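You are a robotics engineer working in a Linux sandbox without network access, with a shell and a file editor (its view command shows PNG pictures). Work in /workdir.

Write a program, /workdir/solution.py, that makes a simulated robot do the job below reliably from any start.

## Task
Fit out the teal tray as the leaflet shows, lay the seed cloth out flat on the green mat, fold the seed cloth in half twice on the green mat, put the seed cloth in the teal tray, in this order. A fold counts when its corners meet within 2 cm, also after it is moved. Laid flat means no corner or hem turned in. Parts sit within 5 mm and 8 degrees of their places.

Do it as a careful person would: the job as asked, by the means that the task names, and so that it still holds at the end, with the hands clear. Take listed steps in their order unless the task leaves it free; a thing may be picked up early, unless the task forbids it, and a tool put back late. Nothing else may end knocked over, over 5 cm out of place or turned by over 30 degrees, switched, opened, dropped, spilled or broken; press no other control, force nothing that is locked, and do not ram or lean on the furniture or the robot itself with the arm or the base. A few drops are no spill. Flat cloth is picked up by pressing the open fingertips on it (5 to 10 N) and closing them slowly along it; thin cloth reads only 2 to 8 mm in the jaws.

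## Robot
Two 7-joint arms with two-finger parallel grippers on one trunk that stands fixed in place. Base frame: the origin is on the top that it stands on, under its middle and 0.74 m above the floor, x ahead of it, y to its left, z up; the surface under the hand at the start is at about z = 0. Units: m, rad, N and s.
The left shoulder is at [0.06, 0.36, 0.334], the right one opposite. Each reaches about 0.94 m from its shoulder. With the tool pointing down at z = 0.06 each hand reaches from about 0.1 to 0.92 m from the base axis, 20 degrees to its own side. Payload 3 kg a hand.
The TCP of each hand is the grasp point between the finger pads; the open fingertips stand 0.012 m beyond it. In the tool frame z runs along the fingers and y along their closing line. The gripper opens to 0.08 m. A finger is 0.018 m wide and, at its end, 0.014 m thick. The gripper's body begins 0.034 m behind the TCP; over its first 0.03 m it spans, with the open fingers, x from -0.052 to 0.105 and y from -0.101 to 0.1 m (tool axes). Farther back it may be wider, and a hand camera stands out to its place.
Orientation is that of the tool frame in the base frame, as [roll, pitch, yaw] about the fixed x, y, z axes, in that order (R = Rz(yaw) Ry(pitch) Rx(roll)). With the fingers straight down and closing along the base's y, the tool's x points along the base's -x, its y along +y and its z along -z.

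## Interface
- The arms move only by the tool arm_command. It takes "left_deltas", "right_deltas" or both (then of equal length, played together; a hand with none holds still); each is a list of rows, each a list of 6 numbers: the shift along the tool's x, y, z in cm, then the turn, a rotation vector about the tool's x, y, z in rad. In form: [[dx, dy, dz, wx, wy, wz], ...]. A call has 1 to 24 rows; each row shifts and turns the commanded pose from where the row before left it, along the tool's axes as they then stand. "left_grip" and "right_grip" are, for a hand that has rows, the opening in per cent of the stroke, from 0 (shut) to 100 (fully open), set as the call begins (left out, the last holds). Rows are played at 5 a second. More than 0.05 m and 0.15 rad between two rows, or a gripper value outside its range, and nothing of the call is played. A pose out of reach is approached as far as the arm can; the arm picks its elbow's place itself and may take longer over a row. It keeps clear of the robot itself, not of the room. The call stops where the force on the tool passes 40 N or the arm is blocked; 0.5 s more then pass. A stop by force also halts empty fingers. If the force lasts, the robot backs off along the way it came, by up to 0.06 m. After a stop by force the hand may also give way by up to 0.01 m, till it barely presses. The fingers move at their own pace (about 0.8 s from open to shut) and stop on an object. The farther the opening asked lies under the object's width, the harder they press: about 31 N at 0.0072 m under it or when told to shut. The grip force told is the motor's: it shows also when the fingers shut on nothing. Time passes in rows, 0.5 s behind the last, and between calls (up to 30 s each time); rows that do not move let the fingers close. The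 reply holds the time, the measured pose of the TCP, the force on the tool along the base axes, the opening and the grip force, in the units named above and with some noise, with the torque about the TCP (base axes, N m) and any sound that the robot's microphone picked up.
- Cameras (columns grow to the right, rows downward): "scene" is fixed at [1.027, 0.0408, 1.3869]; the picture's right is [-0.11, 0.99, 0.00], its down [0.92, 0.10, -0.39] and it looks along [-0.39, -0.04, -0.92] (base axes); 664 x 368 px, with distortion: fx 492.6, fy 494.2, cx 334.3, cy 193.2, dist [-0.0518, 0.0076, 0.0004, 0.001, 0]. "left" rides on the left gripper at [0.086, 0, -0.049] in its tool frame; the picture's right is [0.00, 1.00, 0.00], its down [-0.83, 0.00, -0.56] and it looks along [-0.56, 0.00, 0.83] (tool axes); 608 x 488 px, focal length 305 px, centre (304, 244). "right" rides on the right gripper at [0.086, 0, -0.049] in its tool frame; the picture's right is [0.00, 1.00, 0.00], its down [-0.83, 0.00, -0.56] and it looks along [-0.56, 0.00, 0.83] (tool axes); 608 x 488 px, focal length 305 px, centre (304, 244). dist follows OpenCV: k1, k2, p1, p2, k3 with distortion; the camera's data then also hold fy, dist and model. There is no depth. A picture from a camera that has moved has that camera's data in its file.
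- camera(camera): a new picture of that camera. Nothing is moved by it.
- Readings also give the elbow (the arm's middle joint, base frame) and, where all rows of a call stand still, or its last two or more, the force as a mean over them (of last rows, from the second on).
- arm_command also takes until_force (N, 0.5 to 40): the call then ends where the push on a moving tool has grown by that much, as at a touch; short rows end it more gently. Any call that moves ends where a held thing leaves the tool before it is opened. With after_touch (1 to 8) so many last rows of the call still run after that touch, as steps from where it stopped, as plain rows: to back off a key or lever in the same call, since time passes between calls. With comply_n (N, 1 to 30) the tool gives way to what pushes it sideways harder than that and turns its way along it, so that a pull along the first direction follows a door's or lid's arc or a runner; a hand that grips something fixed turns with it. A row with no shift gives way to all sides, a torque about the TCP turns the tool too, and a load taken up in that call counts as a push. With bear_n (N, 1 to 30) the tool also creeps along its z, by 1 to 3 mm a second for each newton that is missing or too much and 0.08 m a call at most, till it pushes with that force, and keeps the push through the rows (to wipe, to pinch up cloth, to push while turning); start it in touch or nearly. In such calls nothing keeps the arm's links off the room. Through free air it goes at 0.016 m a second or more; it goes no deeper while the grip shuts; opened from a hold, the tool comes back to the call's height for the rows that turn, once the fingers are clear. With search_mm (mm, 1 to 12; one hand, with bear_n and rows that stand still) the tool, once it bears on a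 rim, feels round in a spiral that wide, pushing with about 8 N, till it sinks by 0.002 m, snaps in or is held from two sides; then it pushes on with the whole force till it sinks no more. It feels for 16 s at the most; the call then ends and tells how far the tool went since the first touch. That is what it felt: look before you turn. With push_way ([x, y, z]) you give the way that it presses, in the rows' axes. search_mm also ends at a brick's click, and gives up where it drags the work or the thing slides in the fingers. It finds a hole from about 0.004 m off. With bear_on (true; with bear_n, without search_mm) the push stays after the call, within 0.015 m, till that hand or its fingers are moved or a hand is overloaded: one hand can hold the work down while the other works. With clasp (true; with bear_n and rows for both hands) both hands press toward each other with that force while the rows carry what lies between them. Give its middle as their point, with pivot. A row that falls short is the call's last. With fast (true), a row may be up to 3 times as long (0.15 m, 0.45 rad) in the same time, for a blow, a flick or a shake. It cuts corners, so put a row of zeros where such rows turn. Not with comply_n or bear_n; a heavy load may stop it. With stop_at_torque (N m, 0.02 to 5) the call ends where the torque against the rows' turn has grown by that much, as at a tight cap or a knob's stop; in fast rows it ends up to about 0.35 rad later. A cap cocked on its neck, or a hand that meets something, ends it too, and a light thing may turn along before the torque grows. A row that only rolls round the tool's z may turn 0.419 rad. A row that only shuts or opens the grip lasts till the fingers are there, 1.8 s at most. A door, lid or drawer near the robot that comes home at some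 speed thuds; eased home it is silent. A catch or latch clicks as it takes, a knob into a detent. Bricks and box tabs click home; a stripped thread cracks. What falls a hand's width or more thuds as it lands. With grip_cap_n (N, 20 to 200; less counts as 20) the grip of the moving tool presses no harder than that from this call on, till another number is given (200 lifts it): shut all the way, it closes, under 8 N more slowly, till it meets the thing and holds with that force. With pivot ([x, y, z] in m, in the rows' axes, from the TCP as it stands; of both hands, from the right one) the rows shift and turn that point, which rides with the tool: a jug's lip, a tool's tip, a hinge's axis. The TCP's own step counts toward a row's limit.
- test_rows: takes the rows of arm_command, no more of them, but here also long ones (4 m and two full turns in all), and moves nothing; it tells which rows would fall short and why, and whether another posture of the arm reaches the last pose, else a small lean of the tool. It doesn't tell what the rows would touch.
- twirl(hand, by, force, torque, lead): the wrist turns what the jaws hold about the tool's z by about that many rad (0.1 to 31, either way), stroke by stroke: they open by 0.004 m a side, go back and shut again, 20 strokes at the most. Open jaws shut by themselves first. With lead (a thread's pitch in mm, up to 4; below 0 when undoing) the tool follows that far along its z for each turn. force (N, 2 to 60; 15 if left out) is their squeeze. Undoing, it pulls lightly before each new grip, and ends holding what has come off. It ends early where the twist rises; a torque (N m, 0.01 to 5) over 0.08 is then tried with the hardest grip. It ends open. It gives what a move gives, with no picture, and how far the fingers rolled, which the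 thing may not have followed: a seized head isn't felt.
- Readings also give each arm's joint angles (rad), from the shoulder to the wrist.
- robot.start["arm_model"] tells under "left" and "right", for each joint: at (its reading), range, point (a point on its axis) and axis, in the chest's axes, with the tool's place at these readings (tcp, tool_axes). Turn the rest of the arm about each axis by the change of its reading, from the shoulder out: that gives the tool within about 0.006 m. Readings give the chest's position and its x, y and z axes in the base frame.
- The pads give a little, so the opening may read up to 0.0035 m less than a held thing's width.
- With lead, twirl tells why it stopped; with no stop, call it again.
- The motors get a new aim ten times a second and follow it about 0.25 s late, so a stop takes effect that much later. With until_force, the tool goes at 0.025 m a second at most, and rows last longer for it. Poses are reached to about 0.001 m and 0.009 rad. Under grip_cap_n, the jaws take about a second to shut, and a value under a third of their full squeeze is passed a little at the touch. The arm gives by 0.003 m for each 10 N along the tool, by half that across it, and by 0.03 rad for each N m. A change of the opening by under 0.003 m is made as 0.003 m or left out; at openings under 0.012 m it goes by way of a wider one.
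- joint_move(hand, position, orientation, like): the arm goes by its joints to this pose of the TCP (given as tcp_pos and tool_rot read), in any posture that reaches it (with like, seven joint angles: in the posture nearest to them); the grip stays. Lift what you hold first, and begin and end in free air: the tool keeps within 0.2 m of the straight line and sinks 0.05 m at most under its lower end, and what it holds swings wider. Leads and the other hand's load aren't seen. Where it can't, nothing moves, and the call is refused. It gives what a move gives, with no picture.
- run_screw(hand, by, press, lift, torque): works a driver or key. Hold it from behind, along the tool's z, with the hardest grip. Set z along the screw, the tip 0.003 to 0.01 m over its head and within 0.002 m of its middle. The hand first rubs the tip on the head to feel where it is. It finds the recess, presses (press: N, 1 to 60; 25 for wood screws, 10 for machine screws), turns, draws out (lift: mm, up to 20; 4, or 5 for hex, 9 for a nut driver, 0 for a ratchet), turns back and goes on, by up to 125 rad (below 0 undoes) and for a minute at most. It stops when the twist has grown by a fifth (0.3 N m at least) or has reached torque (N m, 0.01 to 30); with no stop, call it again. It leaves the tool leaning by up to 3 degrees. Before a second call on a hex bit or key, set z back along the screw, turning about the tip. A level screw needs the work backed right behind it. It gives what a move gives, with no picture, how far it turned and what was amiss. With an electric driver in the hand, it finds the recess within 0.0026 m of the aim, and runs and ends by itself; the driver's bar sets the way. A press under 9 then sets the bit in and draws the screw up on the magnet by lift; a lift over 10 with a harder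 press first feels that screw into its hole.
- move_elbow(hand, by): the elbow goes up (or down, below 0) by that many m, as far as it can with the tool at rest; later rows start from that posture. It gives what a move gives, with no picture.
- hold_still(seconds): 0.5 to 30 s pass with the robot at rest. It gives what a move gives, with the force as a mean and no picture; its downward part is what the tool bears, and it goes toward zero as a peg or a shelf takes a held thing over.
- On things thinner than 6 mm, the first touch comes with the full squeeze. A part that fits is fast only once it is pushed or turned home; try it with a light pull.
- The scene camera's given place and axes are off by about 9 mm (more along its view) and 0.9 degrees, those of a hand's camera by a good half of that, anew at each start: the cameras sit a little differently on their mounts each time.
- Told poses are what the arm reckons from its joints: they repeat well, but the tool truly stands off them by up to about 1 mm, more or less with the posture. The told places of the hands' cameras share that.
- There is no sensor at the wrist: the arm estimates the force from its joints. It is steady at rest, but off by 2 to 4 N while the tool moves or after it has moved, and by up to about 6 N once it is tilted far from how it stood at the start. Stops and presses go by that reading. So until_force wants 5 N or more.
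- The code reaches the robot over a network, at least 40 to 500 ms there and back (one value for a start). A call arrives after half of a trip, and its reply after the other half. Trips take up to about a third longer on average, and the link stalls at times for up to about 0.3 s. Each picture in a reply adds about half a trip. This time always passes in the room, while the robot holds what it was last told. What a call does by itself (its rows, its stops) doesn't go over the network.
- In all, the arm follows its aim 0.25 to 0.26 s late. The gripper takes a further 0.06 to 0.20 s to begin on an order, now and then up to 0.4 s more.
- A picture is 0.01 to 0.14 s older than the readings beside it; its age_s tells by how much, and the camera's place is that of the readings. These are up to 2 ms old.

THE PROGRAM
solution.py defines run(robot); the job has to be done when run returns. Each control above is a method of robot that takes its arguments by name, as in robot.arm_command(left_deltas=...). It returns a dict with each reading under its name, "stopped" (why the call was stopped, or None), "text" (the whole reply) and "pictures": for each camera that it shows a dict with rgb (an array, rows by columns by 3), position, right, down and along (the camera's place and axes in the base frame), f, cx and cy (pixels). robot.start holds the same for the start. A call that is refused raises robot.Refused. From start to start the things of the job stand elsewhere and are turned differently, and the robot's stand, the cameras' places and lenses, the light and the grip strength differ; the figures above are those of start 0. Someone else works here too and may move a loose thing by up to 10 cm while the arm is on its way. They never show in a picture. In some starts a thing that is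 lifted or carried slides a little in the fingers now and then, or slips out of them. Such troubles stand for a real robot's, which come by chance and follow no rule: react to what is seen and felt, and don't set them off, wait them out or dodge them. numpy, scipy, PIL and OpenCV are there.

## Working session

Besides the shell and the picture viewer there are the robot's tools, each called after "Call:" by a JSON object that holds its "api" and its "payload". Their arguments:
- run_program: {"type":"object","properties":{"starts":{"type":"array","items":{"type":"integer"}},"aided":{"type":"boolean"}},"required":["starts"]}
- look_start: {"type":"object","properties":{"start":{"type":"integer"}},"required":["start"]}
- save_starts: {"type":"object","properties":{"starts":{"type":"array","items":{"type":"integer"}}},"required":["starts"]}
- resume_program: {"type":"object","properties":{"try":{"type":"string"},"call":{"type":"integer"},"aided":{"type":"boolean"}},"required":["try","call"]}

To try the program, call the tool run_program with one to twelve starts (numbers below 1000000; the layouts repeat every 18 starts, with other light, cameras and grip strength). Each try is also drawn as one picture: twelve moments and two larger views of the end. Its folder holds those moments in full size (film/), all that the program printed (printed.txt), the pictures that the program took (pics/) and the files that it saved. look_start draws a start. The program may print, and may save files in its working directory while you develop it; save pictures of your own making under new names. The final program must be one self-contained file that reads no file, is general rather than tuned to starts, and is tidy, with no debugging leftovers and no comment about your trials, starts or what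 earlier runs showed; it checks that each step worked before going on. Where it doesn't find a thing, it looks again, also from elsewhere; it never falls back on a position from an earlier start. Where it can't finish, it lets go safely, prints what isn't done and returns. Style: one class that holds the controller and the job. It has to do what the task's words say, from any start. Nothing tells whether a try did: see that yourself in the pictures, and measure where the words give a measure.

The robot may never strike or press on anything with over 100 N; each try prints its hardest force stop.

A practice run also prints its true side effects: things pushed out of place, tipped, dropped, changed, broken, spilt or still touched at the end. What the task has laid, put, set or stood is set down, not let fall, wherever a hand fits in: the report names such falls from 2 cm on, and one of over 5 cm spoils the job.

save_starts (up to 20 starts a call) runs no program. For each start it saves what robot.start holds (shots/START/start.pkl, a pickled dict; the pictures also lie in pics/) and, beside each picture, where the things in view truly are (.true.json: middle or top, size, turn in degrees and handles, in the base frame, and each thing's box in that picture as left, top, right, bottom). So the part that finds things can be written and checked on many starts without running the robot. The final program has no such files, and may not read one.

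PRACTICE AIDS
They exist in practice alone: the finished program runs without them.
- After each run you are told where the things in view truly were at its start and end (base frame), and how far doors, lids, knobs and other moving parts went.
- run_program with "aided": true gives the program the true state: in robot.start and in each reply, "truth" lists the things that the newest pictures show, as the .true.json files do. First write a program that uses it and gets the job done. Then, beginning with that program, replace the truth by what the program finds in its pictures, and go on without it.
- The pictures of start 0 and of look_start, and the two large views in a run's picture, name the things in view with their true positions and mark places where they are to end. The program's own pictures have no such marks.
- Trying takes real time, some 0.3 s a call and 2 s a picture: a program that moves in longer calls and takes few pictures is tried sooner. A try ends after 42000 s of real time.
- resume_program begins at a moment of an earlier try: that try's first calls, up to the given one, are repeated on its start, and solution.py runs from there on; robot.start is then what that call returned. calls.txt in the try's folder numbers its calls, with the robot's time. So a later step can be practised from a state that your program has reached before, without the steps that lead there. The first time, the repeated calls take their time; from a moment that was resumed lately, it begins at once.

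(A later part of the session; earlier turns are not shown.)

```bash
cd /workdir; cat src/g_cloth.py; cat dev/dbg.py dev/a1.py dev/r_all.py dev/build.sh
```

```text
    # ------------------------------------------------------------ handling the cloth

    def watch_pose(self, hand):
        return camera_pose(self.mat[:2] + [0.0, 0.2 * SIDE[hand]], 0.41, -SIDE[hand] * np.pi / 2, -0.05)

    def rest_pose(self, hand):
        return pose(self.mat[:2] + [-0.05, 0.38 * SIDE[hand]], 0.3, -SIDE[hand] * np.pi / 2)

    def see_cloth(self):
        self.move({hand: self.watch_pose(hand) for hand in HANDS}, opening=STROKE)
        views = [self.look(hand) for hand in HANDS]
        self.unwind()
        self.leaflet = locate_leaflet(views, self.mat) or self.leaflet
        edge = cloth_outline(views, self.mat, self.leaflet)
        if edge is None:
            raise Trouble("the cloth was not found")
        return edge

    def can_pinch(self, hand, grip):
        on_table = np.abs(grip.pose[1] - self.mat[1]) < 0.2 and grip.pose[0] < self.mat[0] + 0.21
        return on_table and in_reach(hand, grip.pose) and self.room_at(grip.pose, grip.opening) > 0.003

    def grips_at(self, hand, edge, tip):
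        """The ways in which a hand can pinch a tip of the cloth, each with a cost."""
        grips = []
        for sign in (1, -1):
            near, hem, far = edge[(tip.index + sign * np.array([4, 10, 22])) % len(edge)]
            inward = sign * left_of(unit(far - near))
            width = chord(edge, hem, inward)
            for yaw in heading(far - near) + np.pi * np.arange(-2, 3):
                grips.append((0.0, hem_grip(hem, inward, yaw) if width > 0.03 else
                              plain_grip(hem + inward * width / 2, yaw, 0.046)))
        for yaw in heading(tip.inward) + np.pi * np.arange(-2, 3):
            grips.append((0.5 * (tip.angle > 75), plain_grip(tip.point + 0.022 * tip.inward, yaw, 0.046)))
        return [(cost + sum(0.6 for p in self.misses if np.linalg.norm((p - grip.pose)[:4] * [1, 1, 0, 0.03]) < 0.012), grip)
                for cost, grip in grips if self.can_pinch(hand, grip)]

    def press(self, poses, force, **openings):
        """Bring the fingertips down from just above their poses until they press on the cloth."""
        self.move(poses, step=0.013, **openings)
        self.stay(poses, 6, bear_n=force)
        LOG('pressed', self)

    def pinch(self, grips, force=8):
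        """Press the open fingertips on the cloth, close them along it and lift a little."""
        idle = {hand: [self.rest_pose(hand)] * 2 for hand in HANDS if hand not in grips}
        openings = {hand + "_grip": 100 * grip.opening / STROKE for hand, grip in grips.items()}
        self.move({**idle, **{hand: [raised(grip.pose, 0.15), raised(grip.pose, 0.025)] for hand, grip in grips.items()}},
                  **openings)
        self.press({hand: grip.pose for hand, grip in grips.items()}, force)
        self.move({hand: shifted(self.aim[hand], grip.follow) for hand, grip in grips.items()},
                  step=0.0112, rest=2, opening=0.0, bear_n=force)
        LOG('pinch', self)
        self.move({hand: raised(self.aim[hand], 0.012) for hand in grips}, opening=0.0, rest=1)
        LOG('lifted', self)
        missed = [grip.pose for hand, grip in grips.items() if not self.holds(hand)]
        if missed:
            self.misses += missed
            self.let_go(grips)
        return not missed

    def let_go(self, hands, lift=0.1):
        self.stay(hands, 1, opening=0.03)
        self.move({hand: raised(self.aim[hand], lift) for hand in hands})

    def sweep(self, strokes):
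        """Smooth hems outwards: the inner finger pins the cloth while the opening jaws slide the outer one off it."""
        self.move({hand: raised(stroke.pose, 0.03) for hand, stroke in strokes.items()}, opening=0.0)
        self.press({hand: stroke.pose for hand, stroke in strokes.items()}, 6)
        for opening in (STROKE / 2, STROKE):
            self.move({hand: shifted(self.aim[hand], stroke.follow / 2) for hand, stroke in strokes.items()},
                      step=0.0101, rest=1, opening=opening, bear_n=6)
        LOG('swept', self)
        self.move({hand: raised(self.aim[hand], 0.04) for hand in strokes})

    # ------------------------------------------------------------ laying the cloth flat

    def choose_tip(self, edge):
        """The grip for one hand on the tip that sticks out most."""
        options = [(cost - 12 * np.linalg.norm(tip.point - edge.mean(0)) - 4 * tip.point[0] + 0.01 * tip.angle
                    + 0.4 * (way(grip.pose[3]) @ tip.inward < 0) + 0.1 * abs(grip.pose[3] + SIDE[hand] * 2.3)
                    - SIDE[hand] * self.mat[1], hand, grip)
                   for tip in cloth_tips(edge) for hand in HANDS for cost, grip in self.grips_at(hand, edge, tip)]
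        if not options:
            raise Trouble("no part of the cloth can be reached")
        _, hand, grip = min(options, key=lambda option: option[0])
        return {hand: grip}

    def choose_pair(self, edge, held):
        """The grips for both hands on the most promising two tips, or None."""
        pairs = [(pair_worth(edge, a, b, held), a, b) for a, b in combinations(cloth_tips(edge), 2)]
        best, choice = 0.25, None
        for worth, a, b in sorted(pairs, key=lambda pair: -pair[0]):
            for on_left, on_right in ((a, b), (b, a)) if worth > best else ():
                swing = wrap(np.pi / 2 - heading(on_left.point - on_right.point))
                for (cost_l, left), (cost_r, right) in product(self.grips_at("left", edge, on_left),
                                                               self.grips_at("right", edge, on_right)):
                    askew = abs(left.pose[3] + swing + np.pi / 2) + abs(right.pose[3] + swing - np.pi / 2)
                    score = worth - 0.3 * (cost_l + cost_r) - 0.07 * askew - 0.03 * abs(swing)
                    if score > best and abs(swing) < 2.0 and min(
                            gap_between(shifted(left.pose, k * left.follow), shifted(right.pose, k * right.follow))
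                            for k in (0, 1)) > 0.015:
                        best, choice = score, {"left": left, "right": right}
        return choice

    def trail(self, hand):
        """Let the cloth hang from one hand, and trail it across the mat; returns where it was let go."""
        side, mat = SIDE[hand], self.mat[:2]
        other = "right" if hand == "left" else "left"
        yaw = -side * 2.3
        self.move({other: self.rest_pose(other)})
        start = mat + [-0.17, -0.17 * side]
        start = shoulder(hand) + unit(start - shoulder(hand)) * min(np.linalg.norm(start - shoulder(hand)), 0.64)
        end = mat + [0.145, 0.14 * side]
        self.carry({hand: [raised(self.aim[hand], 0.04), pose(mat + [-0.05, 0.0], 0.32, yaw), pose(start, 0.44, yaw)]}, rest=3)
        self.carry({hand: [pose(end + 0.15 * (start - end), 0.05, yaw), pose(end, 0.028, yaw)]}, step=0.03)
        self.let_go([hand])
        return [end]

    def spread(self):
        """Let the cloth hang taut between both hands, and trail it across the mat; returns where it was let go."""
        left, right = self.aim["left"], self.aim["right"]
        middle, span = (left[:2] + right[:2]) / 2, np.linalg.norm(left[:2] - right[:2])
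        start = heading(left - right)
        swing = wrap(np.pi / 2 - start)
        askew = {hand: np.clip(self.aim[hand][3] + swing + SIDE[hand] * np.pi / 2, -1.5, 1.5) for hand in HANDS}

        def line(ahead, z, width, share):
            return {hand: pose(self.mat[:2] + [ahead, SIDE[hand] * width / 2], z,
                               share * askew[hand] - SIDE[hand] * np.pi / 2) for hand in HANDS}

        share = next((k for k in (1.0, 0.7, 0.4) if gap_between(*line(0.0, 0.4, span, k).values()) > 0.03), 0.0)
        top = line(-0.12, 0.40, span, share)
        self.carry({hand: [pose(middle + k * (self.mat[:2] + [-0.12, 0.0] - middle) + SIDE[hand] * span / 2 * way(start + k * swing),
                                0.03 + 0.37 * k ** 0.7, self.aim[hand][3] + k * (top[hand][3] - self.aim[hand][3]))
                           for k in (0.03, 0.25, 0.5, 0.75, 1.0)] for hand in HANDS})
        LOG('up', self)
        self.carry(line(-0.12, 0.40, CLOTH + 0.02, share), step=0.01, until_force=5)
        LOG('stretched', self)
        span = self.aim["left"][1] - self.aim["right"][1] - 0.006
        if span > CLOTH + 0.008:
            raise Slip("the hands hold opposite corners")
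        self.carry(line(-0.245, 0.40, span, share), step=0.025, rest=3)
        self.carry({hand: [line(ahead, z, span, share)[hand] for ahead, z in ((-0.24, 0.39), (-0.225, 0.37), (0.09, 0.045))]
                    for hand in HANDS}, step=0.03)
        self.carry(line(0.135, 0.018, span, share), step=0.015)
        LOG('laid', self)
        held = [self.aim[hand][:2] for hand in HANDS]
        self.let_go(HANDS, 0.04)
        if span > CLOTH - 0.07:
            self.sweep({hand: stroke_to(point + [HEM_DEPTH, 0.0], way(0.0), -SIDE[hand] * np.pi / 2) for hand, point in zip(HANDS, held)})
        self.rise(HANDS)
        return held

    def lay_flat(self):
        """Open the cloth out pass by pass; returns its outline once it lies flat."""
        held, areas = [], []
        for _ in range(PASSES):
            edge = self.see_cloth()
            if lies_flat(edge):
                SHOW(self, edge, {}, 'FLAT')
                return edge
            areas.append(area_of(edge) / CLOTH ** 2)
            stuck = len(areas) > 2 and max(areas[-3:]) < min(0.65, areas[-3] + 0.05)
            grips = self.choose_pair(edge, held) if areas[-1] > 0.19 and not stuck else None
            grips = grips or self.choose_tip(edge)
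            SHOW(self, edge, {h: g.pose for h, g in grips.items()})
            if not self.pinch(grips):
                continue
            self.misses = []
            try:
                held = self.spread() if len(grips) == 2 else self.trail(*grips)
            except Slip:
                LOG('slip', self)
                held = self.recover_cloth()
            if len(held) < 2:
                areas = []
        raise Trouble("the cloth would not lie flat")

    def recover_cloth(self):
        """After a slip, trail the cloth out with a hand that still holds it."""
        holding = sorted((hand for hand in HANDS if self.holds(hand) and self.width(hand) < 0.02), key=self.width)
        if holding:
            self.stay([hand for hand in HANDS if hand != holding[0]], 1, opening=STROKE)
            try:
                return self.trail(holding[0])
            except Slip:
                pass
        self.let_go(HANDS)
        return []

    # ------------------------------------------------------------ folding the cloth

    def fold(self, edge, facing, asides, layers, place):
        """Take the hem that faces one way and lay it on the opposite one.

        Each hand takes it so far to the left of its middle; before that, the cloth's middle is drawn to a place.
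        """
        corners = four_corners(edge)
        near, far = hem_of(corners, facing), hem_of(corners, facing + np.pi)
        far.facing -= np.pi
        length = np.linalg.norm(near.middle - far.middle)

        def line(hem, inside, z):
            return {hand: pose(hem.middle - inside * way(hem.facing) + aside * left_of(way(hem.facing)), TIP + z,
                               hem.facing - SIDE[hand] * np.pi / 2) for hand, aside in asides.items()}

        def through(*stops):
            return {hand: [stop[hand] for stop in stops] for hand in asides}

        grips = {hand: hem_grip(p[:2], -way(near.facing), p[3], thickness=LAYER * (layers - 1)) for hand, p in line(near, 0.0, 0.0).items()}
        SHOW(self, edge, {h: g.pose for h, g in grips.items()}, 'fold')
        if not self.pinch(grips):
            return
        CN(self, 'pinched', facing)
        if place is not None:
            near = SimpleNamespace(middle=place + length / 2 * way(facing), facing=facing)
            self.carry(line(near, HEM_DEPTH, 0.02), step=0.015)
        flap = length / 2 - HEM_DEPTH
        self.carry(through(*(line(near, length / 2 - (flap - 0.004) * np.cos(a), 0.85 * flap * np.sin(a) + 0.005)
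                             for a in np.radians((30, 60, 90, 112, 135)))), step=0.02, rest=1)
        reached = np.mean([self.aim[hand][:2] for hand in asides], 0)
        views = [self.look(hand) for hand in asides]
        part = cloth_outline(views, self.mat, self.leaflet, (reached - 0.035 * way(near.facing), -way(near.facing)))
        far = hem_of(four_corners(part), near.facing + np.pi)
        far.facing -= np.pi
        NOTE('   far', np.round(far.middle * 1000), round(far.facing, 3), round(far.length, 3), 'near', np.round(near.middle * 1000), round(near.facing, 3))
        CN(self, 'over', facing, False)
        self.carry(through(line(far, -HEM_DEPTH - 0.012, 0.04), line(far, -HEM_DEPTH, 0.003 + 2 * layers * LAYER)), step=0.012, rest=1)
        LOG('laid', self); CN(self, 'laid', facing); SNAP(self, 'laid', asides)
        self.let_go(asides, 0.04)
        CN(self, 'open', facing); SNAP(self, 'open', asides)
        self.sweep({hand: stroke_to(p[:2], -way(far.facing), p[3]) for hand, p in line(far, 0.0, 0.0).items()})
        CN(self, 'swept', facing); SNAP(self, 'swept', asides)
        self.rise(HANDS)

    # ------------------------------------------------------------ putting the cloth in the tray

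    def stow(self, edge, ahead):
        """Take the folded cloth by its spine, which lies ahead, turn it towards the tray and drag it in over the rim."""
        hand = "left"
        spine = end_of(four_corners(edge), way(ahead))
        inward = left_of(unit(spine[0] - spine[1]))
        near = edge[np.abs(cross(inward, edge - spine.mean(0))) < 0.015] - spine.mean(0)
        grip = hem_grip(spine.mean(0) + (near @ inward).min() * inward, inward, heading(-inward) - np.pi / 2,
                        SPINE_DEPTH, SPINE_OPENING, 0.0045)
        if not self.pinch({hand: grip}, 10):
            return
        CN(self, 'spine', ahead)

        def in_tray(across, z):
            return beside(self.tray, (0.008, across), TIP + z)

        tail = self.aim[hand][:2] + 0.075 * inward
        goal = in_tray((tail - self.tray[:2]) @ left_of(way(self.tray[3])) + 0.02, 0.0)
        turns = np.linspace(pose(tail, TIP + 0.055, grip.pose[3]), raised(goal, 0.055), 7)
        self.carry({hand: [shifted(p, 0.075 * left_of(way(p[3]))) for p in turns]}, step=0.015)
        CN(self, 'turned', np.pi / 2)
        self.carry({hand: [in_tray(-0.08, 0.055), in_tray(-0.02, 0.048), in_tray(0.027, 0.027)]}, step=0.015)
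        LOG('stowed', self)
        self.move({hand: in_tray(0.057, 0.027)}, step=0.008, opening=SPINE_OPENING, rest=1)
        self.move({hand: raised(self.aim[hand], 0.14)})

import pickle, time
_T0 = time.time()
_N = [0]
def LOG(tag, job, hands=HANDS):
    s = job.state
    print('%6.1f %-9s' % (s['time'], tag), *['%s %s F%s w%.1f g%.0f |' % (h[0], np.round(np.array(s[h + '_tcp_pos']) * 1000).astype(int), np.round(job.force(h)).astype(int), job.width(h) * 1000, s[h + '_grasp_force']) for h in hands], (s['stopped'] or '')[:110], 'rt%d' % (time.time() - _T0), file=open('log.txt', 'a'))
GIVE_UP = 3; ROUNDS = 12; PASSES = 12
def NOTE(*a, **k):
    print(*a, file=open('log.txt', 'a'), **k)
_move = SproutingTrayJob.move
def move(self, paths, **k):
    goal = {h: np.atleast_2d(p)[-1].copy() for h, p in paths.items()}
    r = _move(self, paths, **k)
    if r and 'limit' in r: NOTE('FORCE', k, self.state['text'][:900].replace('\n', ' | '))
    for h in paths:
        off = np.linalg.norm((self.measured(h) - goal[h])[:3])
        if (r or off > 0.008) and 'until_force' not in k and 'bear_n' not in k:
            NOTE('%6.1f SHORT' % self.state['time'], h, np.round(goal[h], 3), 'off %.0f' % (off * 1000), np.round(self.state[h + '_joint angles'], 2), self.state[h + '_elbow'], (r or '')[:150])
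    return r
SproutingTrayJob.move = move
_unw = SproutingTrayJob.unwind
def unwind(self):
    e = {h: np.array(self.state[h + '_joint angles']) for h in HANDS}
    _unw(self)
    for h in HANDS:
        if abs(e[h][2]) > 0.55: NOTE('   unwind', h, np.round(e[h], 2), np.round(self.state[h + '_joint angles'], 2), np.round(1000 * (self.measured(h) - self.aim[h])))
SproutingTrayJob.unwind = unwind
_look = SproutingTrayJob.look
def look(self, hand):
    cam = self.robot.camera
    class R:
        def camera(_, camera):
            r = cam(camera=camera); self._truth = r.get('truth'); return r
    robot, self.robot = self.robot, R()
    try: v = _look(self, hand)
    finally: self.robot = robot
    self._views = getattr(self, '_views', [])[-3:] + [v]
    return v
SproutingTrayJob.look = look
def TRUE(job, name='seed cloth'):
    return [t for t in (getattr(job, '_truth', None) or []) if t['name'] == name]
def SHOW(job, edge, poses={}, text='', dy=0):
    _N[0] += 1
    lo = job.mat[:2] - [0.23, 0.25 - dy]
    grid = table_grid(lo, job.mat[:2] + [0.23, 0.25 + dy], 0.001)
    a, b = [sample(v.rgb, project(v, at(grid, 0.002))) for v in job._views[-2:]]
    im = np.clip(np.where(grid[..., 1:] > job.mat[1], a, b), 0, 255).astype(np.uint8)
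    px = lambda p: (int(round((p[1] - lo[1]) * 1000)), int(round((p[0] - lo[0]) * 1000)))
    if edge is not None:
        for p in edge[::2]: cv2.circle(im, px(p), 0, (0, 0, 255), -1)
        for t in cloth_tips(edge):
            cv2.putText(im, '%d %.1f' % (t.angle, t.corner), px(t.point), 0, 0.4, (0, 0, 160), 1)
        text += ' area %.2f' % (area_of(edge) / CLOTH ** 2)
        sh = shape_of(edge); NOTE('   shape', np.round(sh.sides * 1000), 'blunt %.0f dent %.0f bulge %.0f' % (sh.bluntest, sh.dent * 1000, sh.bulge * 1000))
    for h, p in poses.items():
        d = tool_axes(p)[:2, 1] * 0.022
        cv2.line(im, px(p[:2] - d), px(p[:2] + d), (255, 0, 0) if h == 'left' else (255, 0, 255), 2)
        cv2.line(im, px(p[:2]), px(p[:2] + tool_axes(p)[:2, 0] * 0.05), (255, 0, 0) if h == 'left' else (255, 0, 255), 1)
    tr = TRUE(job)
    for t in tr:
        for k, c in enumerate(t['own_corners']): cv2.circle(im, px(c), 4, (255, 120, 0), 2)
        text += ' open %.2f' % t['lies_open']
        NOTE('   corners', np.round(np.array(t['own_corners']) * 1000).astype(int).tolist(), t['lies_open'], t['top_z'])
    cv2.putText(im, '%d %s' % (_N[0], text), (3, 452), 0, 0.7, (255, 255, 0), 2)
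    cv2.imwrite('show_%02d.png' % _N[0], im[..., ::-1])
    pickle.dump(dict(edge=edge, truth=tr, mat=job.mat, leaflet=job.leaflet, gains=job.gains, mounts=job.mounts, tray=job.tray, board=job.board, laths=job.laths, label=job.label, poses=poses, aim=job.aim), open('show_%02d.pkl' % _N[0], 'wb'))
    NOTE('show', _N[0], text)
def RESUME(robot):
    import base64
    d = pickle.loads(base64.b64decode(_STATE))
    job = SproutingTrayJob.__new__(SproutingTrayJob)
    st = robot.hold_still(seconds=0.5)
    job.__init__(SimpleNamespace(start=st)); job.robot = robot
    for k in ('mat', 'leaflet', 'gains', 'mounts', 'tray', 'aim', 'board', 'laths', 'label'):
        if k in d: setattr(job, k, d[k])
    job.aim = {h: job.measured(h) for h in HANDS}
    job._truth = d['truth']
    if job.tray is not None and len(job.tray) == 3: job.tray = pose(job.tray, 0.0155, job.tray[2])
    return job
_S = [0]
def SNAP(job, tag, cams=HANDS):
    _S[0] += 1
    ims = []
    for c in cams:
        r = job.robot.camera(camera=c)
        if r.get('truth'): job._truth = r['truth']
        im = np.array(r['pictures'][c]['rgb'])
        im = im[130:450, 104:504] if c != 'scene' else cv2.resize(im, (577, 320))
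        ims.append(im)
    im = np.ascontiguousarray(np.hstack(ims)[..., ::-1])
    cv2.putText(im, '%d %s' % (_S[0], tag), (3, 310), 0, 0.6, (0, 0, 255), 2)
    cv2.imwrite('snap_%02d.png' % _S[0], im)
    for t in TRUE(job): NOTE('   snap', _S[0], tag, np.round(np.array(t['own_corners']) * 1000).astype(int).tolist(), t['lies_open'], t['top_z'])
def CORNERS(job):
    return np.array(TRUE(job)[0]['own_corners'])[:, :2]
def TRUE_TRAY(job):
    for st in (job._truth or []), (job.robot.start.get('truth') or []):
        for t in st:
            if t['name'] == 'teal tray' and 'centre' in t:
                yaw = np.radians(t['yaw'] - 90); job.tray = pose(np.array(t['centre'][:2]) + 0.007 * way(yaw), 0.0155, yaw); return
def TRAYERR(job):
    tt = [t for t in TRUE(job, 'teal tray') if 'top' in t]
    NOTE('   tray', np.round(job.tray[:2] * 1000, 1), '%.1f' % np.degrees(job.tray[3]), *[(t['top'], t['yaw']) for t in tt])
def PARTS(job):
    NOTE('%6.1f round' % job.state['time'], 'board', None if job.board is None else np.round(job.board[:4], 3), 'rt%d' % (time.time() - _T0))
    if job.tray is not None: TRAYERR(job)
    for l in job.laths: NOTE('     lath', np.round(l[:3] * 1000), np.round(np.degrees(l[3:])), None if job.tray is None else slot_of(l, job.tray))
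def CN(job, tag, ahead=0.0, look=True):
    if look: job.look('left')
    for t in TRUE(job):
        c = np.array(t['own_corners']); d = np.linalg.norm(c[:, None] - c, axis=-1)[np.triu_indices(4, 1)]
        NOTE('   CN', tag, str(np.round(c * 1000).astype(int).tolist()).replace(' ', ''), 'pairs %.0f %.0f all %.0f' % (*np.sort(d)[:2] * 1000, d.max() * 1000), t['top_z'])

def run(robot):
    job = RESUME(robot)
    try:
        edge = job.see_cloth(); SHOW(job, edge)
        near = hem_of(four_corners(edge), np.pi); f = near.facing
        grips = {h: hem_grip(near.middle - SIDE[h] * (near.length / 2 - 0.02) * left_of(way(f)), -way(f), f - np.pi - SIDE[h] * np.pi / 2) for h in HANDS}
        job.pinch(grips); job.spread()
        edge = job.see_cloth()
        job.fold(edge, 0.0, {h: SIDE[h] * (CLOTH / 2 - 0.02) for h in HANDS}, 1, job.mat[:2] + [0.085, 0.0])
        edge = job.see_cloth()
        job.fold(edge, np.pi / 2, {'left': 0.01}, 2, None)
        SHOW(job, job.see_cloth())
    except Trouble as e:
        NOTE('TROUBLE', e)

def run(robot):
    job = SproutingTrayJob(robot)
    job.survey()
    try:
        job.fit_laths()
        NOTE('LATHS DONE')
        job.fit_label()
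    except Trouble as e:
        print(e); NOTE('TROUBLE', e)
        job.stay(HANDS, 1, opening=STROKE); job.rise(HANDS)
    try:
        job.misses = []
        job.rise(HANDS)
        edge = job.lay_flat()
        for fold in FOLDS:
            job.fold(edge, fold)
            edge = job.see_cloth(); CN(job, 'FOLDED', fold.facing + np.pi / 4, False)
        SHOW(job, edge, {}, 'stack')
        job.see_tray('left')
        job.stow(edge, 0.0)
        job.move({'left': camera_pose(job.tray[:2] + [0, 0.12], 0.3, -np.pi / 2)}, opening=STROKE)
        CN(job, 'END', np.pi / 2); job._views = job._views[-1:] * 2; SHOW(job, None, {}, 'end', 0.25)
    except Trouble as e:
        print(e); NOTE('TROUBLE', e)
#!/bin/bash
# build.sh runner [show.pkl]
cd /workdir; cat src/*.py dev/dbg.py > solution.py
if [ -n "$2" ]; then python3 - "$2" >> solution.py <<'P'
import sys,pickle,base64
d=pickle.load(open(sys.argv[1],'rb')); d.pop('edge',None)
print('_STATE = %r'%base64.b64encode(pickle.dumps(d)))
P
fi
cat dev/$1.py >> solution.py; python3 -m py_compile solution.py; date
```

```bash
cd /workdir; tail -n 8 src/e_class.py; cat src/c_parts_vision.py
```

```text
        if mat is None:
            raise Trouble("the green mat was not found")
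        for ahead, aside, z, yaw in ((0.0, 0.26, 0.27, 1.57), (0.15, 0.2, 0.32, 2.6)):
            self.move({hand: camera_pose(mat[:2] + [ahead, aside * SIDE[hand]], z, -yaw * SIDE[hand], -0.1)
                       for hand in HANDS})
            views += [self.look(hand) for hand in HANDS]
        self.gains, self.mounts, self.mat, share = calibrate(views, mat)

# ---------------------------------------------------------------- the tray and its parts
# A thing's place is [x, y, z, yaw, pitch, roll] of its middle; a label's is that of its plate.

FIXED = 1e-5


def tealness(view):
    red, blue = chroma(view.rgb, 0.8)
    return hide_fingers(view, ramp(red - blue, 0.15, 0.6))


def yellowness(view):
    red, blue = chroma(view.rgb, 0.8)
    return hide_fingers(view, np.clip(blue, 0.15, 0.6) * ramp(red, 0.1, 0.02))


def brownness(view):
    red, blue = chroma(view.rgb, 0.8)
    return hide_fingers(view, ramp(blue - red, 0.2, 0.36))


def whiteness(view):
    logs = np.log(cv2.GaussianBlur(view.rgb, (0, 0), 0.7) + 4)
    return cv2.morphologyEx(2 * logs.min(-1) - logs.max(-1), cv2.MORPH_CLOSE, np.ones((9, 9)))


def mean_map(views, images, grid, z):
    """What the views show, on average, on a level plane."""
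    maps = np.array([sample(image, project(view, at(grid, z)), np.nan) for view, image in zip(views, images)])
    return (np.nansum(maps, 0) / np.maximum(np.isfinite(maps).sum(0), 1)).astype(np.float32)


def covered(cells, yaw, size, pitch):
    return ramp(size[:2] / 2 - np.abs(cells @ turned(yaw)[:2, :2]), -pitch / 2, pitch / 2).prod(-1).astype(np.float32)


def find_box(maps, grid, size, degrees):
    """The rectangle that holds most in one of some level maps ({z: map}): its mean there, and its place."""
    pitch = grid[1, 0, 0] - grid[0, 0, 0]
    reach = np.ceil(np.hypot(*size[:2]) / 2 / pitch) * pitch
    cells = table_grid((-reach, -reach), (reach + pitch / 2,) * 2, pitch)
    found = []
    for yaw in np.radians(np.arange(-degrees, degrees, 3)):
        kernel = covered(cells, yaw, size, pitch)
        for z, level in maps.items():
            scores = cv2.filter2D(level, -1, kernel / kernel.sum(), borderType=cv2.BORDER_CONSTANT)
            found.append((scores.max(), pose(grid.reshape(-1, 2)[scores.argmax()], z, yaw)))
    return max(found, key=lambda option: option[0])


def box_edges(eye, size, inset=0.003, middle=(0.0, 0.0, 0.0), tops_only=False):
    """Points, tangents and outward ways along the edges that make a box's outline, in its thing's axes."""
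    parts = [np.zeros((3, 0, 3))]
    for i, a, b in product(range(3), (-1, 1), (-1, 1)):
        along, first, second = np.roll(np.eye(3), -i, 0) * [[1], [a], [b]]
        shows = [(eye - middle) @ normal > size @ np.abs(normal) / 2 for normal in (first, second)]
        if shows[0] != shows[1] and size[i] > 2 * inset and (not tops_only or (first + second)[2] > 0):
            steps = np.linspace(-1, 1, int(np.clip(size[i] / 0.004, 6, 30)))[:, None] * (size[i] / 2 - inset)
            parts.append(np.broadcast_arrays(middle + steps * along + (first + second) * size / 2, along, first + second))
    return np.concatenate(parts, 1)


def fit_thing(edges_from, views, images, guess, slack, reaches, least):
    """The place at which a thing's outline fits the pictures, and the share of it that fits."""
    place = guess = np.array(guess, float)
    for reach in reaches:
        edges = [edges_from((view.place - place[:3]) @ turned(*place[3:])) for view in views]

        def model(trial):
            axes = turned(*trial[3:]).T
            return [(view, points @ axes + trial[:3], *(ways @ axes)) for view, (points, *ways) in zip(views, edges)]

        place, share = fit_edges(model, place, guess, slack, images, reach, least)
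    return place, share


def fit_tray(views, guess):
    return fit_thing(lambda eye: box_edges(eye, TRAY, 0.02, tops_only=True), views, [tealness(view) for view in views],
                     guess, [0.01, 0.01, FIXED, 0.05, FIXED, FIXED], (14, 6, 3, 2), 0.15)


def fit_lath(views, images, guess, slack, reaches=(10, 5, 3, 2), size=LATH):
    return fit_thing(lambda eye: box_edges(eye, size), views, images, guess, slack, reaches, 0.05)


def fit_label(view, guess, slack, sunk):
    """Fit the label, of whose pointed stake so much is out of sight."""
    def edges_from(eye):
        edges = np.concatenate([box_edges(eye, PLATE), box_edges(eye, STAKE, 0.002, (0.0, 0.0, STAKE[2] / 2 - PLATE_HEIGHT))], 1)
        aside, up = np.abs(edges[0, :, 1]), edges[0, :, 2] + PLATE_HEIGHT
        joint = (np.abs(up - STAKE[2]) < 0.001) & (aside < STAKE[1] / 2 + 0.001)
        edges[0, up < 0.001, 1] *= 0.3
        return edges[:, ~joint & (np.abs(up - 0.004) > 0.003) & (up > sunk - 0.001)]

    return fit_thing(edges_from, [view], [whiteness(view)], guess, slack, (14, 7, 4, 2), 0.15)


def locate_tray(views, grid):
    """The tray's place, or None."""
    votes = [np.where(yellowness(view) > 0.3, np.nan, 2 * ramp(tealness(view), 0.2, 0.5) - 1) for view in views]
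    score, guess = find_box({TRAY[2] / 2: mean_map(views, votes, grid, 0.025)}, grid, TRAY, 45)
    place, share = fit_tray(views, guess)
    return place if score > 0.15 and share > 0.4 else None


def locate_pocket(view, tray):
    """The middle of the pocket's dark slot, or None if it is not about where the tray has it."""
    cells = table_grid((-0.0065, -0.0125), (0.0065, 0.0125), 0.00025)
    spots = tray[:2] + (POCKET + cells) @ turned(tray[3])[:2, :2].T
    green = sample(np.ascontiguousarray(view.rgb[..., 1]), project(view, at(spots, POCKET_THROAT)))
    light = cv2.blur(green, (57, 11))[5:-5, 28:-28]
    if light.min() > 0.6 * np.median(green):
        return None
    return spots[5:-5, 28:-28].reshape(-1, 2)[light.argmin()]


def locate_board(views, grid):
    """The place of the board that the parts come on, or None."""
    images = [brownness(view) for view in views]
    score, guess = find_box({BOARD[2] / 2: mean_map(views, images, grid, BOARD[2])}, grid, BOARD, 90)
    place, _ = fit_thing(lambda eye: box_edges(eye, BOARD, 0.01), views, images, guess,
                         [0.005, 0.005, FIXED, 0.03, FIXED, FIXED], (8, 3), 0.2)
    return place if score > 0.5 else None


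def locate_laths(views, grid, allowed, seats):
    """The places of up to four laths, the clearest first; seats are places where they may well be."""
    images = [yellowness(view) for view in views]
    maps = {z: allowed * mean_map(views, [ramp(image, 0.3, 0.45) for image in images], grid, z) for z in (0.008, 0.022, 0.036)}
    laths = []
    for _ in range(4):
        score, guess = find_box(maps, grid, LATH, 90)
        if score < 0.22:
            break
        fits = [fit_lath(views, images, seat, [0.003, 0.003, 0.002, 0.02, 0.02, 0.1], (5, 3, 2))
                for seat in seats if np.linalg.norm((seat - guess)[:2]) < 0.02]
        if not fits or fits[0][1] < 0.5:
            fits += [fit_lath(views, images, [*guess[:5], roll], [0.01, 0.01, 0.008, 0.05, 0.06, 0.3])
                     for roll in (0.0, -0.7, 0.7, np.pi / 2)]
        place, share = max(fits, key=lambda fit: fit[1] - 0.06 * abs(np.sin(fit[0][5])))
        if share > 0.3:
            place[2] = max(place[2] + 0.001, np.abs(turned(*place[3:])[2, 1:]) @ LATH[1:] / 2)
            laths.append(np.append(place[:5], wrap(place[5], np.pi)))
        left = 1 - covered(grid - guess[:2], guess[3], LATH + 0.022, 0.004)
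        maps = {z: level * left for z, level in maps.items()}
    return laths


def lath_ends(lath):
    return lath[:3] + np.outer([-1, 1], turned(*lath[3:])[:, 0]) * LATH[0] / 2


def slot_of(lath, tray):
    """The slot that a lath sits in, or None."""
    ends = (lath_ends(lath) - at(tray, TRAY_FLOOR + LATH[2] / 2)) @ turned(tray[3])
    slot = min(SLOTS, key=lambda across: abs(across - ends[:, 1].mean()))
    seated = np.abs(ends[:, 1] - slot).max() < 0.004 and abs(ends[:, 0].mean()) < 0.008 and ends[:, 2].max() < 0.009
    return slot if seated and abs(lath[5]) < 0.5 else None
```

```bash
cd /workdir; cat src/f_parts.py; cat dev/ed.py dev/see.sh dev/sum.sh dev/r_cloth.py dev/r_flat.py dev/r_parts.py; ls runs | tail -30
```

```text
        self.leaflet = locate_leaflet([self.corrected(view) for view in views[2:4]], self.mat)

    def table(self, pitch=0.004):
        return table_grid((0.16, self.mat[1] - 0.64), (self.mat[0] + 0.27, self.mat[1] + 0.56), pitch)

    def seat(self, slot):
        return beside(self.tray, (0.0, slot), TRAY_FLOOR + LATH[2] / 2)

    def look_round(self, wider=0.0):
        """Find the tray, the board, the laths and the free part of the mat, from three sides."""
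        self.rise(HANDS)
        views = []
        for x, aside, z, yaw, pitch in ((0.41, 0.38, 0.33, 0.4, -0.2), (0.5, 0.47, 0.33, 1.57, -0.15), (0.66, 0.25, 0.31, 2.8, -0.1)):
            self.move({hand: camera_pose((x, self.mat[1] + max(aside - wider, 0.25) * SIDE[hand]), z + wider / 2, -yaw * SIDE[hand], pitch)
                       for hand in HANDS}, opening=STROKE)
            views += [self.look(hand) for hand in HANDS]
            self.unwind()
        grid = self.table()
        allowed = np.ones(grid.shape[:2], np.float32)
        if self.leaflet is not None:
            allowed[(grid @ self.leaflet.normal < self.leaflet.depth) & (np.abs(grid[..., 1] - self.mat[1]) < 0.24)] = 0
        self.tray = locate_tray(views[0::2], grid)
        self.board = locate_board(views[1::2], grid[:-15])
        self.laths = locate_laths(views, grid, allowed, [] if self.tray is None else [self.seat(slot) for slot in SLOTS])
        green = np.any([sample(mat_mask(view.rgb).astype(np.float32), project(view, at(grid, 0.0))) > 0.5 for view in views], 0)
        taken = (covered(grid - self.mat[:2], self.mat[2], np.full(2, self.mat[3] - 0.02), 0.004) > 0.5) & ~green
        self.clearance = 0.004 * cv2.distanceTransform((~taken).astype(np.uint8), cv2.DIST_L2, 3)
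        PARTS(self)

    def see_tray(self, hand):
        """Find the tray afresh from above; returns the view."""
        for z in (0.27, 0.37, 0.3):
            self.travel(hand, camera_pose(beside(self.tray, (-0.06, 0.0), 0.0), z, self.tray[3], -0.25))
            view = self.look(hand)
            tray = locate_tray([view], self.table())
            if tray is not None:
                moved, self.tray = np.linalg.norm((tray - self.tray)[:2]), tray
                TRAYERR(self)
                if moved < 0.02:
                    return view
        raise Trouble("the tray was not found")

    def tray_stayed(self, hand):
        """Whether the tray is still where it was seen."""
        tray, share = fit_tray([self.look(hand)], self.tray)
        NOTE('   stayed', np.round((tray - self.tray)[[0, 1, 3]] * 1000, 1), round(share, 2))
        ahead, aside = (tray - self.tray)[:2] @ turned(self.tray[3])[:2, :2]
        return share > 0.3 and abs(ahead) < 0.01 and abs(aside) < 0.004

    # ------------------------------------------------------------ moving rigid things

    def rise(self, hands):
        low = {hand: raised(self.aim[hand], SAFE_HEIGHT - self.aim[hand][2]) for hand in hands
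               if self.aim[hand][2] < SAFE_HEIGHT - 0.03}
        if low:
            self.move(low, step=0.03)

    def travel(self, hand, goal):
        """Take one hand to a pose by a way that is clear of the table's things, and park the other."""
        other, start = OTHER[hand], self.aim[hand]
        holding = self.width(hand) < STROKE - 0.01 and self.state[hand + "_grasp_force"] > 5
        self.rise([other])
        parked = pose((0.5, self.mat[1] + SIDE[other] * 0.53 + 0.03), 0.38, -0.3 * SIDE[other])
        if np.linalg.norm(self.aim[other] - parked) > 0.02:
            self.move({other: parked})
        ends = [raised(p, max(SAFE_HEIGHT - p[2], 0.0)) for p in (start, goal)]
        path = [ends[0], *(shifted(p, (max(0.46 - p[0], 0.0), 0.0)) for p in ends), ends[1], goal]
        if np.linalg.norm((goal - start)[:2]) < 0.12 and min(start[2], goal[2]) > 0.1:
            path = [goal]
        path = [p for p, before in zip(path, [start] + path) if np.linalg.norm(p - before) > 1e-4] or [goal]
        (self.carry if holding else self.move)({hand: path}, step=0.035, rest=1)
        if np.linalg.norm(self.aim[hand] - goal) > 0.004:
            self.move({hand: raised(self.aim[hand], max(0.2 - self.aim[hand][2], 0.0))})
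            self.unwind()
            self.move({hand: [ends[1], goal]}, step=0.025, rest=1)
        if np.linalg.norm(self.aim[hand] - goal) > 0.004:
            raise Trouble("the " + hand + " hand could not get to its place")

    def lower(self, hand, goal, clear):
        """Bring a hand down to a pose, feeling its way over the last stretch; returns by how much it fell short."""
        if self.aim[hand][2] > goal[2] + clear + 0.002 and self.move({hand: raised(goal, clear)}, step=0.02):
            return clear
        for _ in range(4):
            before = self.measured(hand)[2]
            self.move({hand: goal}, step=0.004, until_force=7)
            if self.measured(hand)[2] - goal[2] < 0.006 or before - self.measured(hand)[2] < 0.003:
                break
        LOG('lowered', self, [hand])
        return self.measured(hand)[2] - goal[2]

    def release(self, hand, opening):
        self.stay([hand], 1, opening=opening)
        self.move({hand: shifted(raised(self.aim[hand], 0.06), -0.06 * tool_axes(self.aim[hand])[:2, 2])}, step=0.02)

    # ------------------------------------------------------------ the laths

    def lath_grips(self, hand, lath, offsets):
        """The ways in which a hand can take a lath, the best first; an offset puts its middle ahead of the fingers."""
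        grips, boxes = [], self.boxes(lath)
        jaws = ((0.046, 0.0), (0.039, 0.0), (0.032, 0.0), (0.036, 0.005), (0.036, -0.005))
        for turns, offset, (opening, aside) in product(range(-2, 3), offsets, jaws):
            place = pose(lath, lath[2], lath[3] + turns * np.pi, lath[4] * (-1) ** turns)
            p = bringing(pose((offset, aside), 0.0, 0.0), place)
            if not in_reach(hand, p):
                continue
            tips = finger_points(p, opening)
            floor = max([0.001] + [size[2] for box, size in boxes if beyond_box(tips, box, size).min() < 0.0025])
            depth = min(p[2] - floor - 0.0015, 0.003)
            bite = depth + (0.006 if abs(lath[5]) < 0.25 else 0.003 if abs(lath[5]) < 1.0 else 0.009)
            p[2] += TIP - depth
            missed = sum(np.linalg.norm((miss - p)[:2]) < 0.012 for miss in self.misses)
            if self.room_at(p, skip=lath) > 0.008 and self.room_at(raised(p, 0.1), STROKE) > 0.008 and bite > -0.001:
                worth = 100 * bite + 10 * opening - 20 * abs(aside) - 2 * abs(offset) - 0.05 * abs(p[3] + SIDE[hand] * 0.9) - 0.4 * missed
                grips.append(SimpleNamespace(pose=p, opening=opening, bite=bite, worth=worth,
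                                             held=pose((offset, 0.0), depth - TIP, 0.0)))
        return sorted(grips, key=lambda grip: -grip.worth)

    def seating_grips(self, lath):
        """The grips with which the left hand can put a lath straight into the tray."""
        grips = self.lath_grips("left", lath, (0.04,)) if abs(lath[5]) < 0.3 and abs(lath[4]) < 0.04 else []
        return [grip for grip in grips if grip.bite > 0.007 and np.linalg.norm(grip.pose[:2] - shoulder("left")) < 0.75]

    def take_lath(self, hand, lath, grip):
        """Take a lath, after a last look at it from just above."""
        self.move({hand: self.aim[hand]}, opening=STROKE)
        self.travel(hand, raised(grip.pose, 0.1))
        view = self.look(hand)
        now, share = fit_lath([view], [yellowness(view)], lath, [0.01, 0.01, FIXED, 0.05, FIXED, FIXED], (16, 8, 4, 2))
        NOTE('   hover', hand, np.round((now - lath)[[0, 1, 3]] * 1000, 1), round(share, 2), 'bite %.1f open %.0f s %.0f' % (grip.bite * 1000, grip.opening * 1000, grip.held[0] * 1000))
        if share < 0.25 or np.linalg.norm((now - lath)[:2]) > 0.025:
            raise Trouble("the lath is no longer where it was seen")
        goal = shifted(grip.pose, now - lath) + [0, 0, 0, now[3] - lath[3], 0, 0]
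        goal[:2] += (turned(now[3] - lath[3]) - np.eye(3))[:2, :2] @ (grip.pose - lath)[:2]
        self.stay([hand], 1, opening=grip.opening)
        short = self.lower(hand, goal, 0.025)
        if short < grip.bite - 0.0015:
            self.stay([hand], 1, opening=0.0)
            LOG('shut', self, [hand])
            self.move({hand: raised(self.aim[hand], 0.008)}, step=0.004)
            if 0.008 < self.width(hand) < 0.029:
                self.laths = [other for other in self.laths if other is not lath]
                self.carry({hand: raised(self.aim[hand], 0.06)}, step=0.02)
                LOG('lifted', self, [hand])
                return grip.held - [0, 0, max(short, 0.0), 0, 0, 0]
        self.misses.append(grip.pose)
        self.release(hand, grip.opening)
        raise Trouble("a lath could not be taken")

    def free_place(self, hand, held):
        """Where on the mat a hand can lay its lath for the left hand."""
        places = np.array([pose(self.mat[:2] + [x, y], LATH[2] / 2, yaw)
                           for x, y, yaw in product(*[np.arange(-0.165, 0.17, 0.015)] * 2, np.pi / 4 * np.arange(-4, 5))])
        along, across = (places[:, None, :2] + np.linspace(-0.109, 0.109, 9)[:, None] * way(places[:, 3] + turn).T[:, None]
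                         for turn in (0.0, np.pi / 2))
        own, hands = (sample(self.clearance, (spots - self.table()[0, 0])[..., ::-1] / 0.004, 1.0) for spots in (along, across))
        worth = (np.minimum(own.min(1), 0.07) + 0.01 * np.minimum(hands / 0.02, 1).sum(1)
                 - 0.003 * np.abs(places[:, 3] - self.aim[hand][3]) - 0.1 * np.abs(places[:, 1] - self.mat[1] - 0.08))
        for k in np.argsort(-worth):
            if (own[k].min() < 0.02 or np.abs(along[k] - self.mat[:2]).max() > self.mat[3] / 2 - 0.03
                    or any(beyond_box(along[k], box, size).min() < 0.05 for box, size in self.boxes())):
                continue
            p = bringing(held, places[k])
            if in_reach(hand, p) and self.room_at(p) > 0.003 and self.seating_grips(places[k]):
                return places[k]
        raise Trouble("there is no room on the mat for a lath")

    def lay_lath(self, hand, held):
        """Lay a held lath flat on the mat; returns its place. One that is held on edge is then tipped over."""
        place = self.free_place(hand, held)
        goal = bringing(held, place)
        NOTE('   stage', np.round(place, 3), np.round(goal, 3))
        if self.width(hand) > 0.017:
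            self.travel(hand, raised(goal, 0.1))
            self.lower(hand, raised(goal, -0.002), 0.018)
        else:
            side = left_of(way(goal[3])) * np.sign(cross(way(goal[3]), self.mat[:2] - goal[:2]) or 1.0)
            goal = shifted(goal, -0.018 * side)
            self.travel(hand, raised(goal, 0.1))
            self.lower(hand, raised(goal, 0.004), 0.018)
            self.stay([hand], 1, opening=0.05)
            start = pose(goal, TIP + 0.018, goal[3])
            self.move({hand: [start, shifted(start, 0.036 * side)]}, step=0.006, rest=1)
        self.release(hand, 0.05)
        return place

    def lath_in_hand(self, hand, held):
        """How a lath lies in a hand, seen against the mat, or None if its end is out of sight."""
        self.carry({hand: shifted(self.aim[hand], -0.2 * left_of(way(self.tray[3])))}, rest=1)
        view = seen_from_hand(self.look(hand), self.measured(hand))
        image = yellowness(view)
        points = np.linspace([-0.095, 0, 0], [-0.03, 0, 0], 131) + [0, 0, held[2]]
        yellow = sample(image, project(view, points)[None])[0] > 0.3
        if yellow[:12].any() or not yellow.any():
            return None
        guess = held + [points[yellow.argmax(), 0] + LATH[0] / 2 - held[0], 0, 0, 0, 0, 0]
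        now, share = fit_lath([view], [image], guess, [0.01, 0.002, 0.002, 0.01, 0.05, FIXED], (24, 10, 5, 3), LATH - [0.001, 0.0013, 0.001])
        NOTE('   in hand', np.round(now * 1000, 1), round(share, 2), round(held[2] * 1000, 1))
        return now if share > 0.4 else None

    def seat_lath(self, held, slot):
        """Lower the left hand's lath into a slot."""
        hand = "left"
        for _ in range(3):
            self.see_tray(hand)
            now = self.lath_in_hand(hand, held)
            if now is None:
                break
            goal = bringing(now, self.seat(slot))
            self.carry({hand: [raised(goal, 0.12), raised(goal, 0.07)]}, step=0.03, rest=1)
            if self.tray_stayed(hand):
                short = self.lower(hand, raised(goal, -0.003), 0.04) - 0.003
                NOTE('   short %.1f' % (short * 1000))
                if short < 0.005 and self.holds(hand):
                    self.release(hand, 0.031)
                    return
            self.carry({hand: raised(self.aim[hand], 0.05)}, step=0.02)
        self.lay_lath(hand, held)

    def bring_lath(self, loose, slot):
        """Bring the handiest of the loose laths into a slot, by way of the mat if need be."""
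        direct = [(grip.worth, lath, grip) for lath in loose for grip in self.seating_grips(lath)[:1]]
        if not direct:
            options = [(grip.worth - 2 * np.linalg.norm(lath[:2] - self.mat[:2]) - np.linalg.norm(lath[:2] - shoulder(hand)), hand, lath, grip)
                       for lath in loose for hand in HANDS for grip in self.lath_grips(hand, lath, np.arange(-0.09, 0.091, 0.015))[:1]]
            if not options:
                raise Trouble("no loose lath can be reached")
            _, hand, lath, grip = max(options, key=lambda option: option[0])
            lath = self.lay_lath(hand, self.take_lath(hand, lath, grip))
            direct = [(0.0, lath, self.seating_grips(lath)[0])]
        _, lath, grip = max(direct, key=lambda option: option[0])
        held = self.take_lath("left", lath, grip)
        if self.width("left") > 0.019:
            self.seat_lath(held, slot)
        else:
            self.lay_lath("left", held)

    def fit_laths(self):
        """Fill the tray's four slots."""
        failures = 0
        for _ in range(ROUNDS):
            self.look_round(0.07 * (failures % 3))
            try:
                if self.tray is None:
                    raise Trouble("the tray was not found")
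                self.label = None if self.board is None else beside(self.board, HOLDER, BOARD[2] + PLATE_HEIGHT)
                slots = [slot_of(lath, self.tray) for lath in self.laths]
                empty = [slot for slot in SLOTS if slot not in slots]
                if not empty:
                    return
                self.bring_lath([lath for lath, slot in zip(self.laths, slots) if slot is None], empty[0])
                failures = 0
            except Trouble as trouble:
                NOTE('TROUBLE', trouble)
                failures += 1
                if failures > GIVE_UP: raise
        raise Trouble("the laths are not all in their slots")

    # ------------------------------------------------------------ the label

    def see_label(self, hand, label, lean, height):
        """Look from above at a label that should stand at a place; returns where it stands, or None."""
        self.travel(hand, raised(pose(label, label[2], label[3], lean), height))
        place, share = fit_label(self.look(hand), label, [0.006, 0.006, FIXED, 0.05, FIXED, FIXED], 0.034)
        NOTE('   label', np.round(place * 1000, 1), round(share, 2), [(t['centre'], t['yaw'], t['tilt']) for t in TRUE(self, 'white seed label')])
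        return place if share > 0.5 else None

    def take_label(self, hand, lean):
        """Take the label by the edges of its plate; returns its place in the hand."""
        self.move({hand: self.aim[hand]}, opening=STROKE)
        for height in (0.09, 0.05):
            place = self.see_label(hand, self.label, lean, height)
            if place is None:
                raise Trouble("the label was not found")
            self.label = place
        held = pose((0.0, 0.0), -0.004, 0.0, lean)
        if self.lower(hand, bringing(held, place), 0.03) < 0.005:
            self.stay([hand], 1, opening=0.0)
            LOG('shut', self, [hand])
            if abs(self.width(hand) - PLATE[1]) < 0.006:
                self.label = None
                self.carry({hand: raised(self.aim[hand], 0.035)}, step=0.008)
                return held
        self.release(hand, STROKE)
        raise Trouble("the label could not be taken")

    def seat_label(self, hand, held):
        """Lower a held label into the tray's pocket."""
        for _ in range(5):
            self.see_tray(hand)
            seat = beside(self.tray, POCKET, POCKET_FLOOR + PLATE_HEIGHT)
            self.carry({hand: [raised(bringing(held, seat), z) for z in (0.09, 0.042)]}, step=0.025, rest=1)
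            view = self.look(hand)
            now, share = fit_label(seen_from_hand(view, self.measured(hand)), held, [0.002, 0.001, 0.002, 0.05, 0.1, 0.02], 0.0)
            pocket = locate_pocket(view, self.tray)
            NOTE('   in hand', np.round(now * 1000, 1).tolist(), round(share, 2), None if pocket is None else np.round((pocket - seat[:2]) * 1000, 1))
            held = now if share > 0.5 else held
            if pocket is not None:
                seat[:2] = pocket
                goal = bringing(held, seat)
                self.carry({hand: raised(goal, 0.032)}, step=0.005, rest=1)
                if self.lower(hand, raised(goal, -0.005), 0.04) > 0.012:
                    self.stay([hand], 3, bear_n=12, search_mm=4, push_way=(-UP @ tool_axes(goal)).tolist())
                    LOG('searched', self, [hand])
                    self.lower(hand, pose(self.aim[hand], goal[2] - 0.005, *goal[3:]), 0.04)
                NOTE('   short %.1f' % ((self.measured(hand)[2] - goal[2]) * 1000))
                if abs(self.measured(hand)[2] - goal[2]) < 0.0042 and self.holds(hand):
                    self.release(hand, 0.07)
                    self.label = seat
                    return
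            self.carry({hand: raised(self.aim[hand], 0.04)}, step=0.01)
        raise Trouble("the label would not go into the pocket")

    def fit_label(self):
        pocket = beside(self.tray, POCKET, 0.0)
        options = [(max(abs(np.linalg.norm(arm_of(hand, pose(p, 0.0, p[3], lean))) - 0.54) for p in (pocket, self.label))
                    + 0.1 * abs(lean), hand, lean) for hand in HANDS for lean in (-0.2, -0.1, 0.0, 0.1, 0.2)]
        _, hand, lean = min(options)
        NOTE('   label by', hand, lean)
        self.seat_label(hand, self.take_label(hand, lean))
        self.see_label(hand, self.label, lean, 0.08)

def sub(f, a, b):
    s = open(f).read(); assert s.count(a) == 1, (f, a, s.count(a)); open(f, 'w').write(s.replace(a, b))
def between(f, a, b, new):
    s = open(f).read(); assert s.count(a) == 1, (f, a, s.count(a)); i = s.index(a); j = len(s) if b is None else s.index(b, i + 1)
    open(f, 'w').write(s[:i] + new + s[j:])
A, B, C, D, E, F, G = ['/workdir/src/' + n + '.py' for n in ('a_head', 'b_vision', 'c_parts_vision', 'd_cloth_vision', 'e_class', 'f_parts', 'g_cloth')]
DBG = '/workdir/dev/dbg.py'
#!/bin/bash
cd /workdir; date; d=$(ls -d runs/* | tail -1); echo $d; grep -v -E '^   (snap|corners)' $d/log.txt | cut -c1-200; python3 dev/mont.py v/a.png ${1:-3} ${2:-0.55} $d/snap_*.png; python3 dev/mont.py v/b.png 3 0.8 $d/show_*.png
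python3 - <<'Q'
import cv2,numpy as np
a=cv2.imread('/workdir/v/a.png');b=cv2.imread('/workdir/v/b.png')
w=max(a.shape[1],b.shape[1]); P=lambda i:np.pad(i,((0,0),(0,w-i.shape[1]),(0,0)))
cv2.imwrite('/workdir/v/a.png',np.vstack([P(a),P(b)]))
Q
#!/bin/bash
cd /workdir; n=${1:-$(ls -d runs/* | tail -1 | sed 's/runs.//; s/_.*//')}
for d in runs/${n}_*; do echo "== $d: $(grep '^show' $d/log.txt | sed 's/show [0-9]* //; s/ *area / /; s/ open.*//' | tr '\n' ' ')"; grep -E 'TROUBLE|CN (FOLDED|END|spine|turned)|slip ' $d/log.txt | cut -c1-150; done

def run(robot):
    job = SproutingTrayJob(robot)
    job.survey(); TRUE_TRAY(job)
    try:
        edge = job.lay_flat()
        for hands, d, layers in ((HANDS, way(np.pi), 1), (['left'], way(-np.pi / 2), 2)):
            for _ in range(2):
                ok = job.fold(edge, hands, d, layers)
                edge = job.see_cloth()
                if ok: break
        job.stow(edge)
        job.move({'left': camera_pose(job.tray[:2] + [0, 0.15], 0.35, -np.pi / 2)}, opening=STROKE)
        job.look('left'); job._views = job._views[-1:] * 2; SHOW(job, None, {}, 'end', 0.25)
    except Trouble as e:
        print(e); NOTE('TROUBLE', e)

def run(robot):
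    job = SproutingTrayJob(robot)
    job.survey()
    job.lay_flat()

def run(robot):
    job = SproutingTrayJob(robot)
    job.survey()
    try:
        job.fit_laths()
        NOTE('LATHS DONE')
        job.fit_label()
    except Trouble as e:
        print(e); NOTE('TROUBLE', e)
    job.travel('left', camera_pose(job.tray[:2] + [0.13, 0], 0.3, -2.9, -0.1)); job.look('left')
    for t in job._truth or []:
        if 'label' in t['name']: NOTE(t)
033_start3
033_start4
033_start5
033_start7
034_start1
034_start10
034_start17
034_start2
034_start3
034_start5
034_start6
034_start8
035_start10
036_start10
037_start10
038_start10
039_start10
040_start10
041_start0
041_start1
041_start11
041_start12
041_start13
041_start14
041_start3
041_start4
041_start7
041_start9
042_start10
043_start10
```

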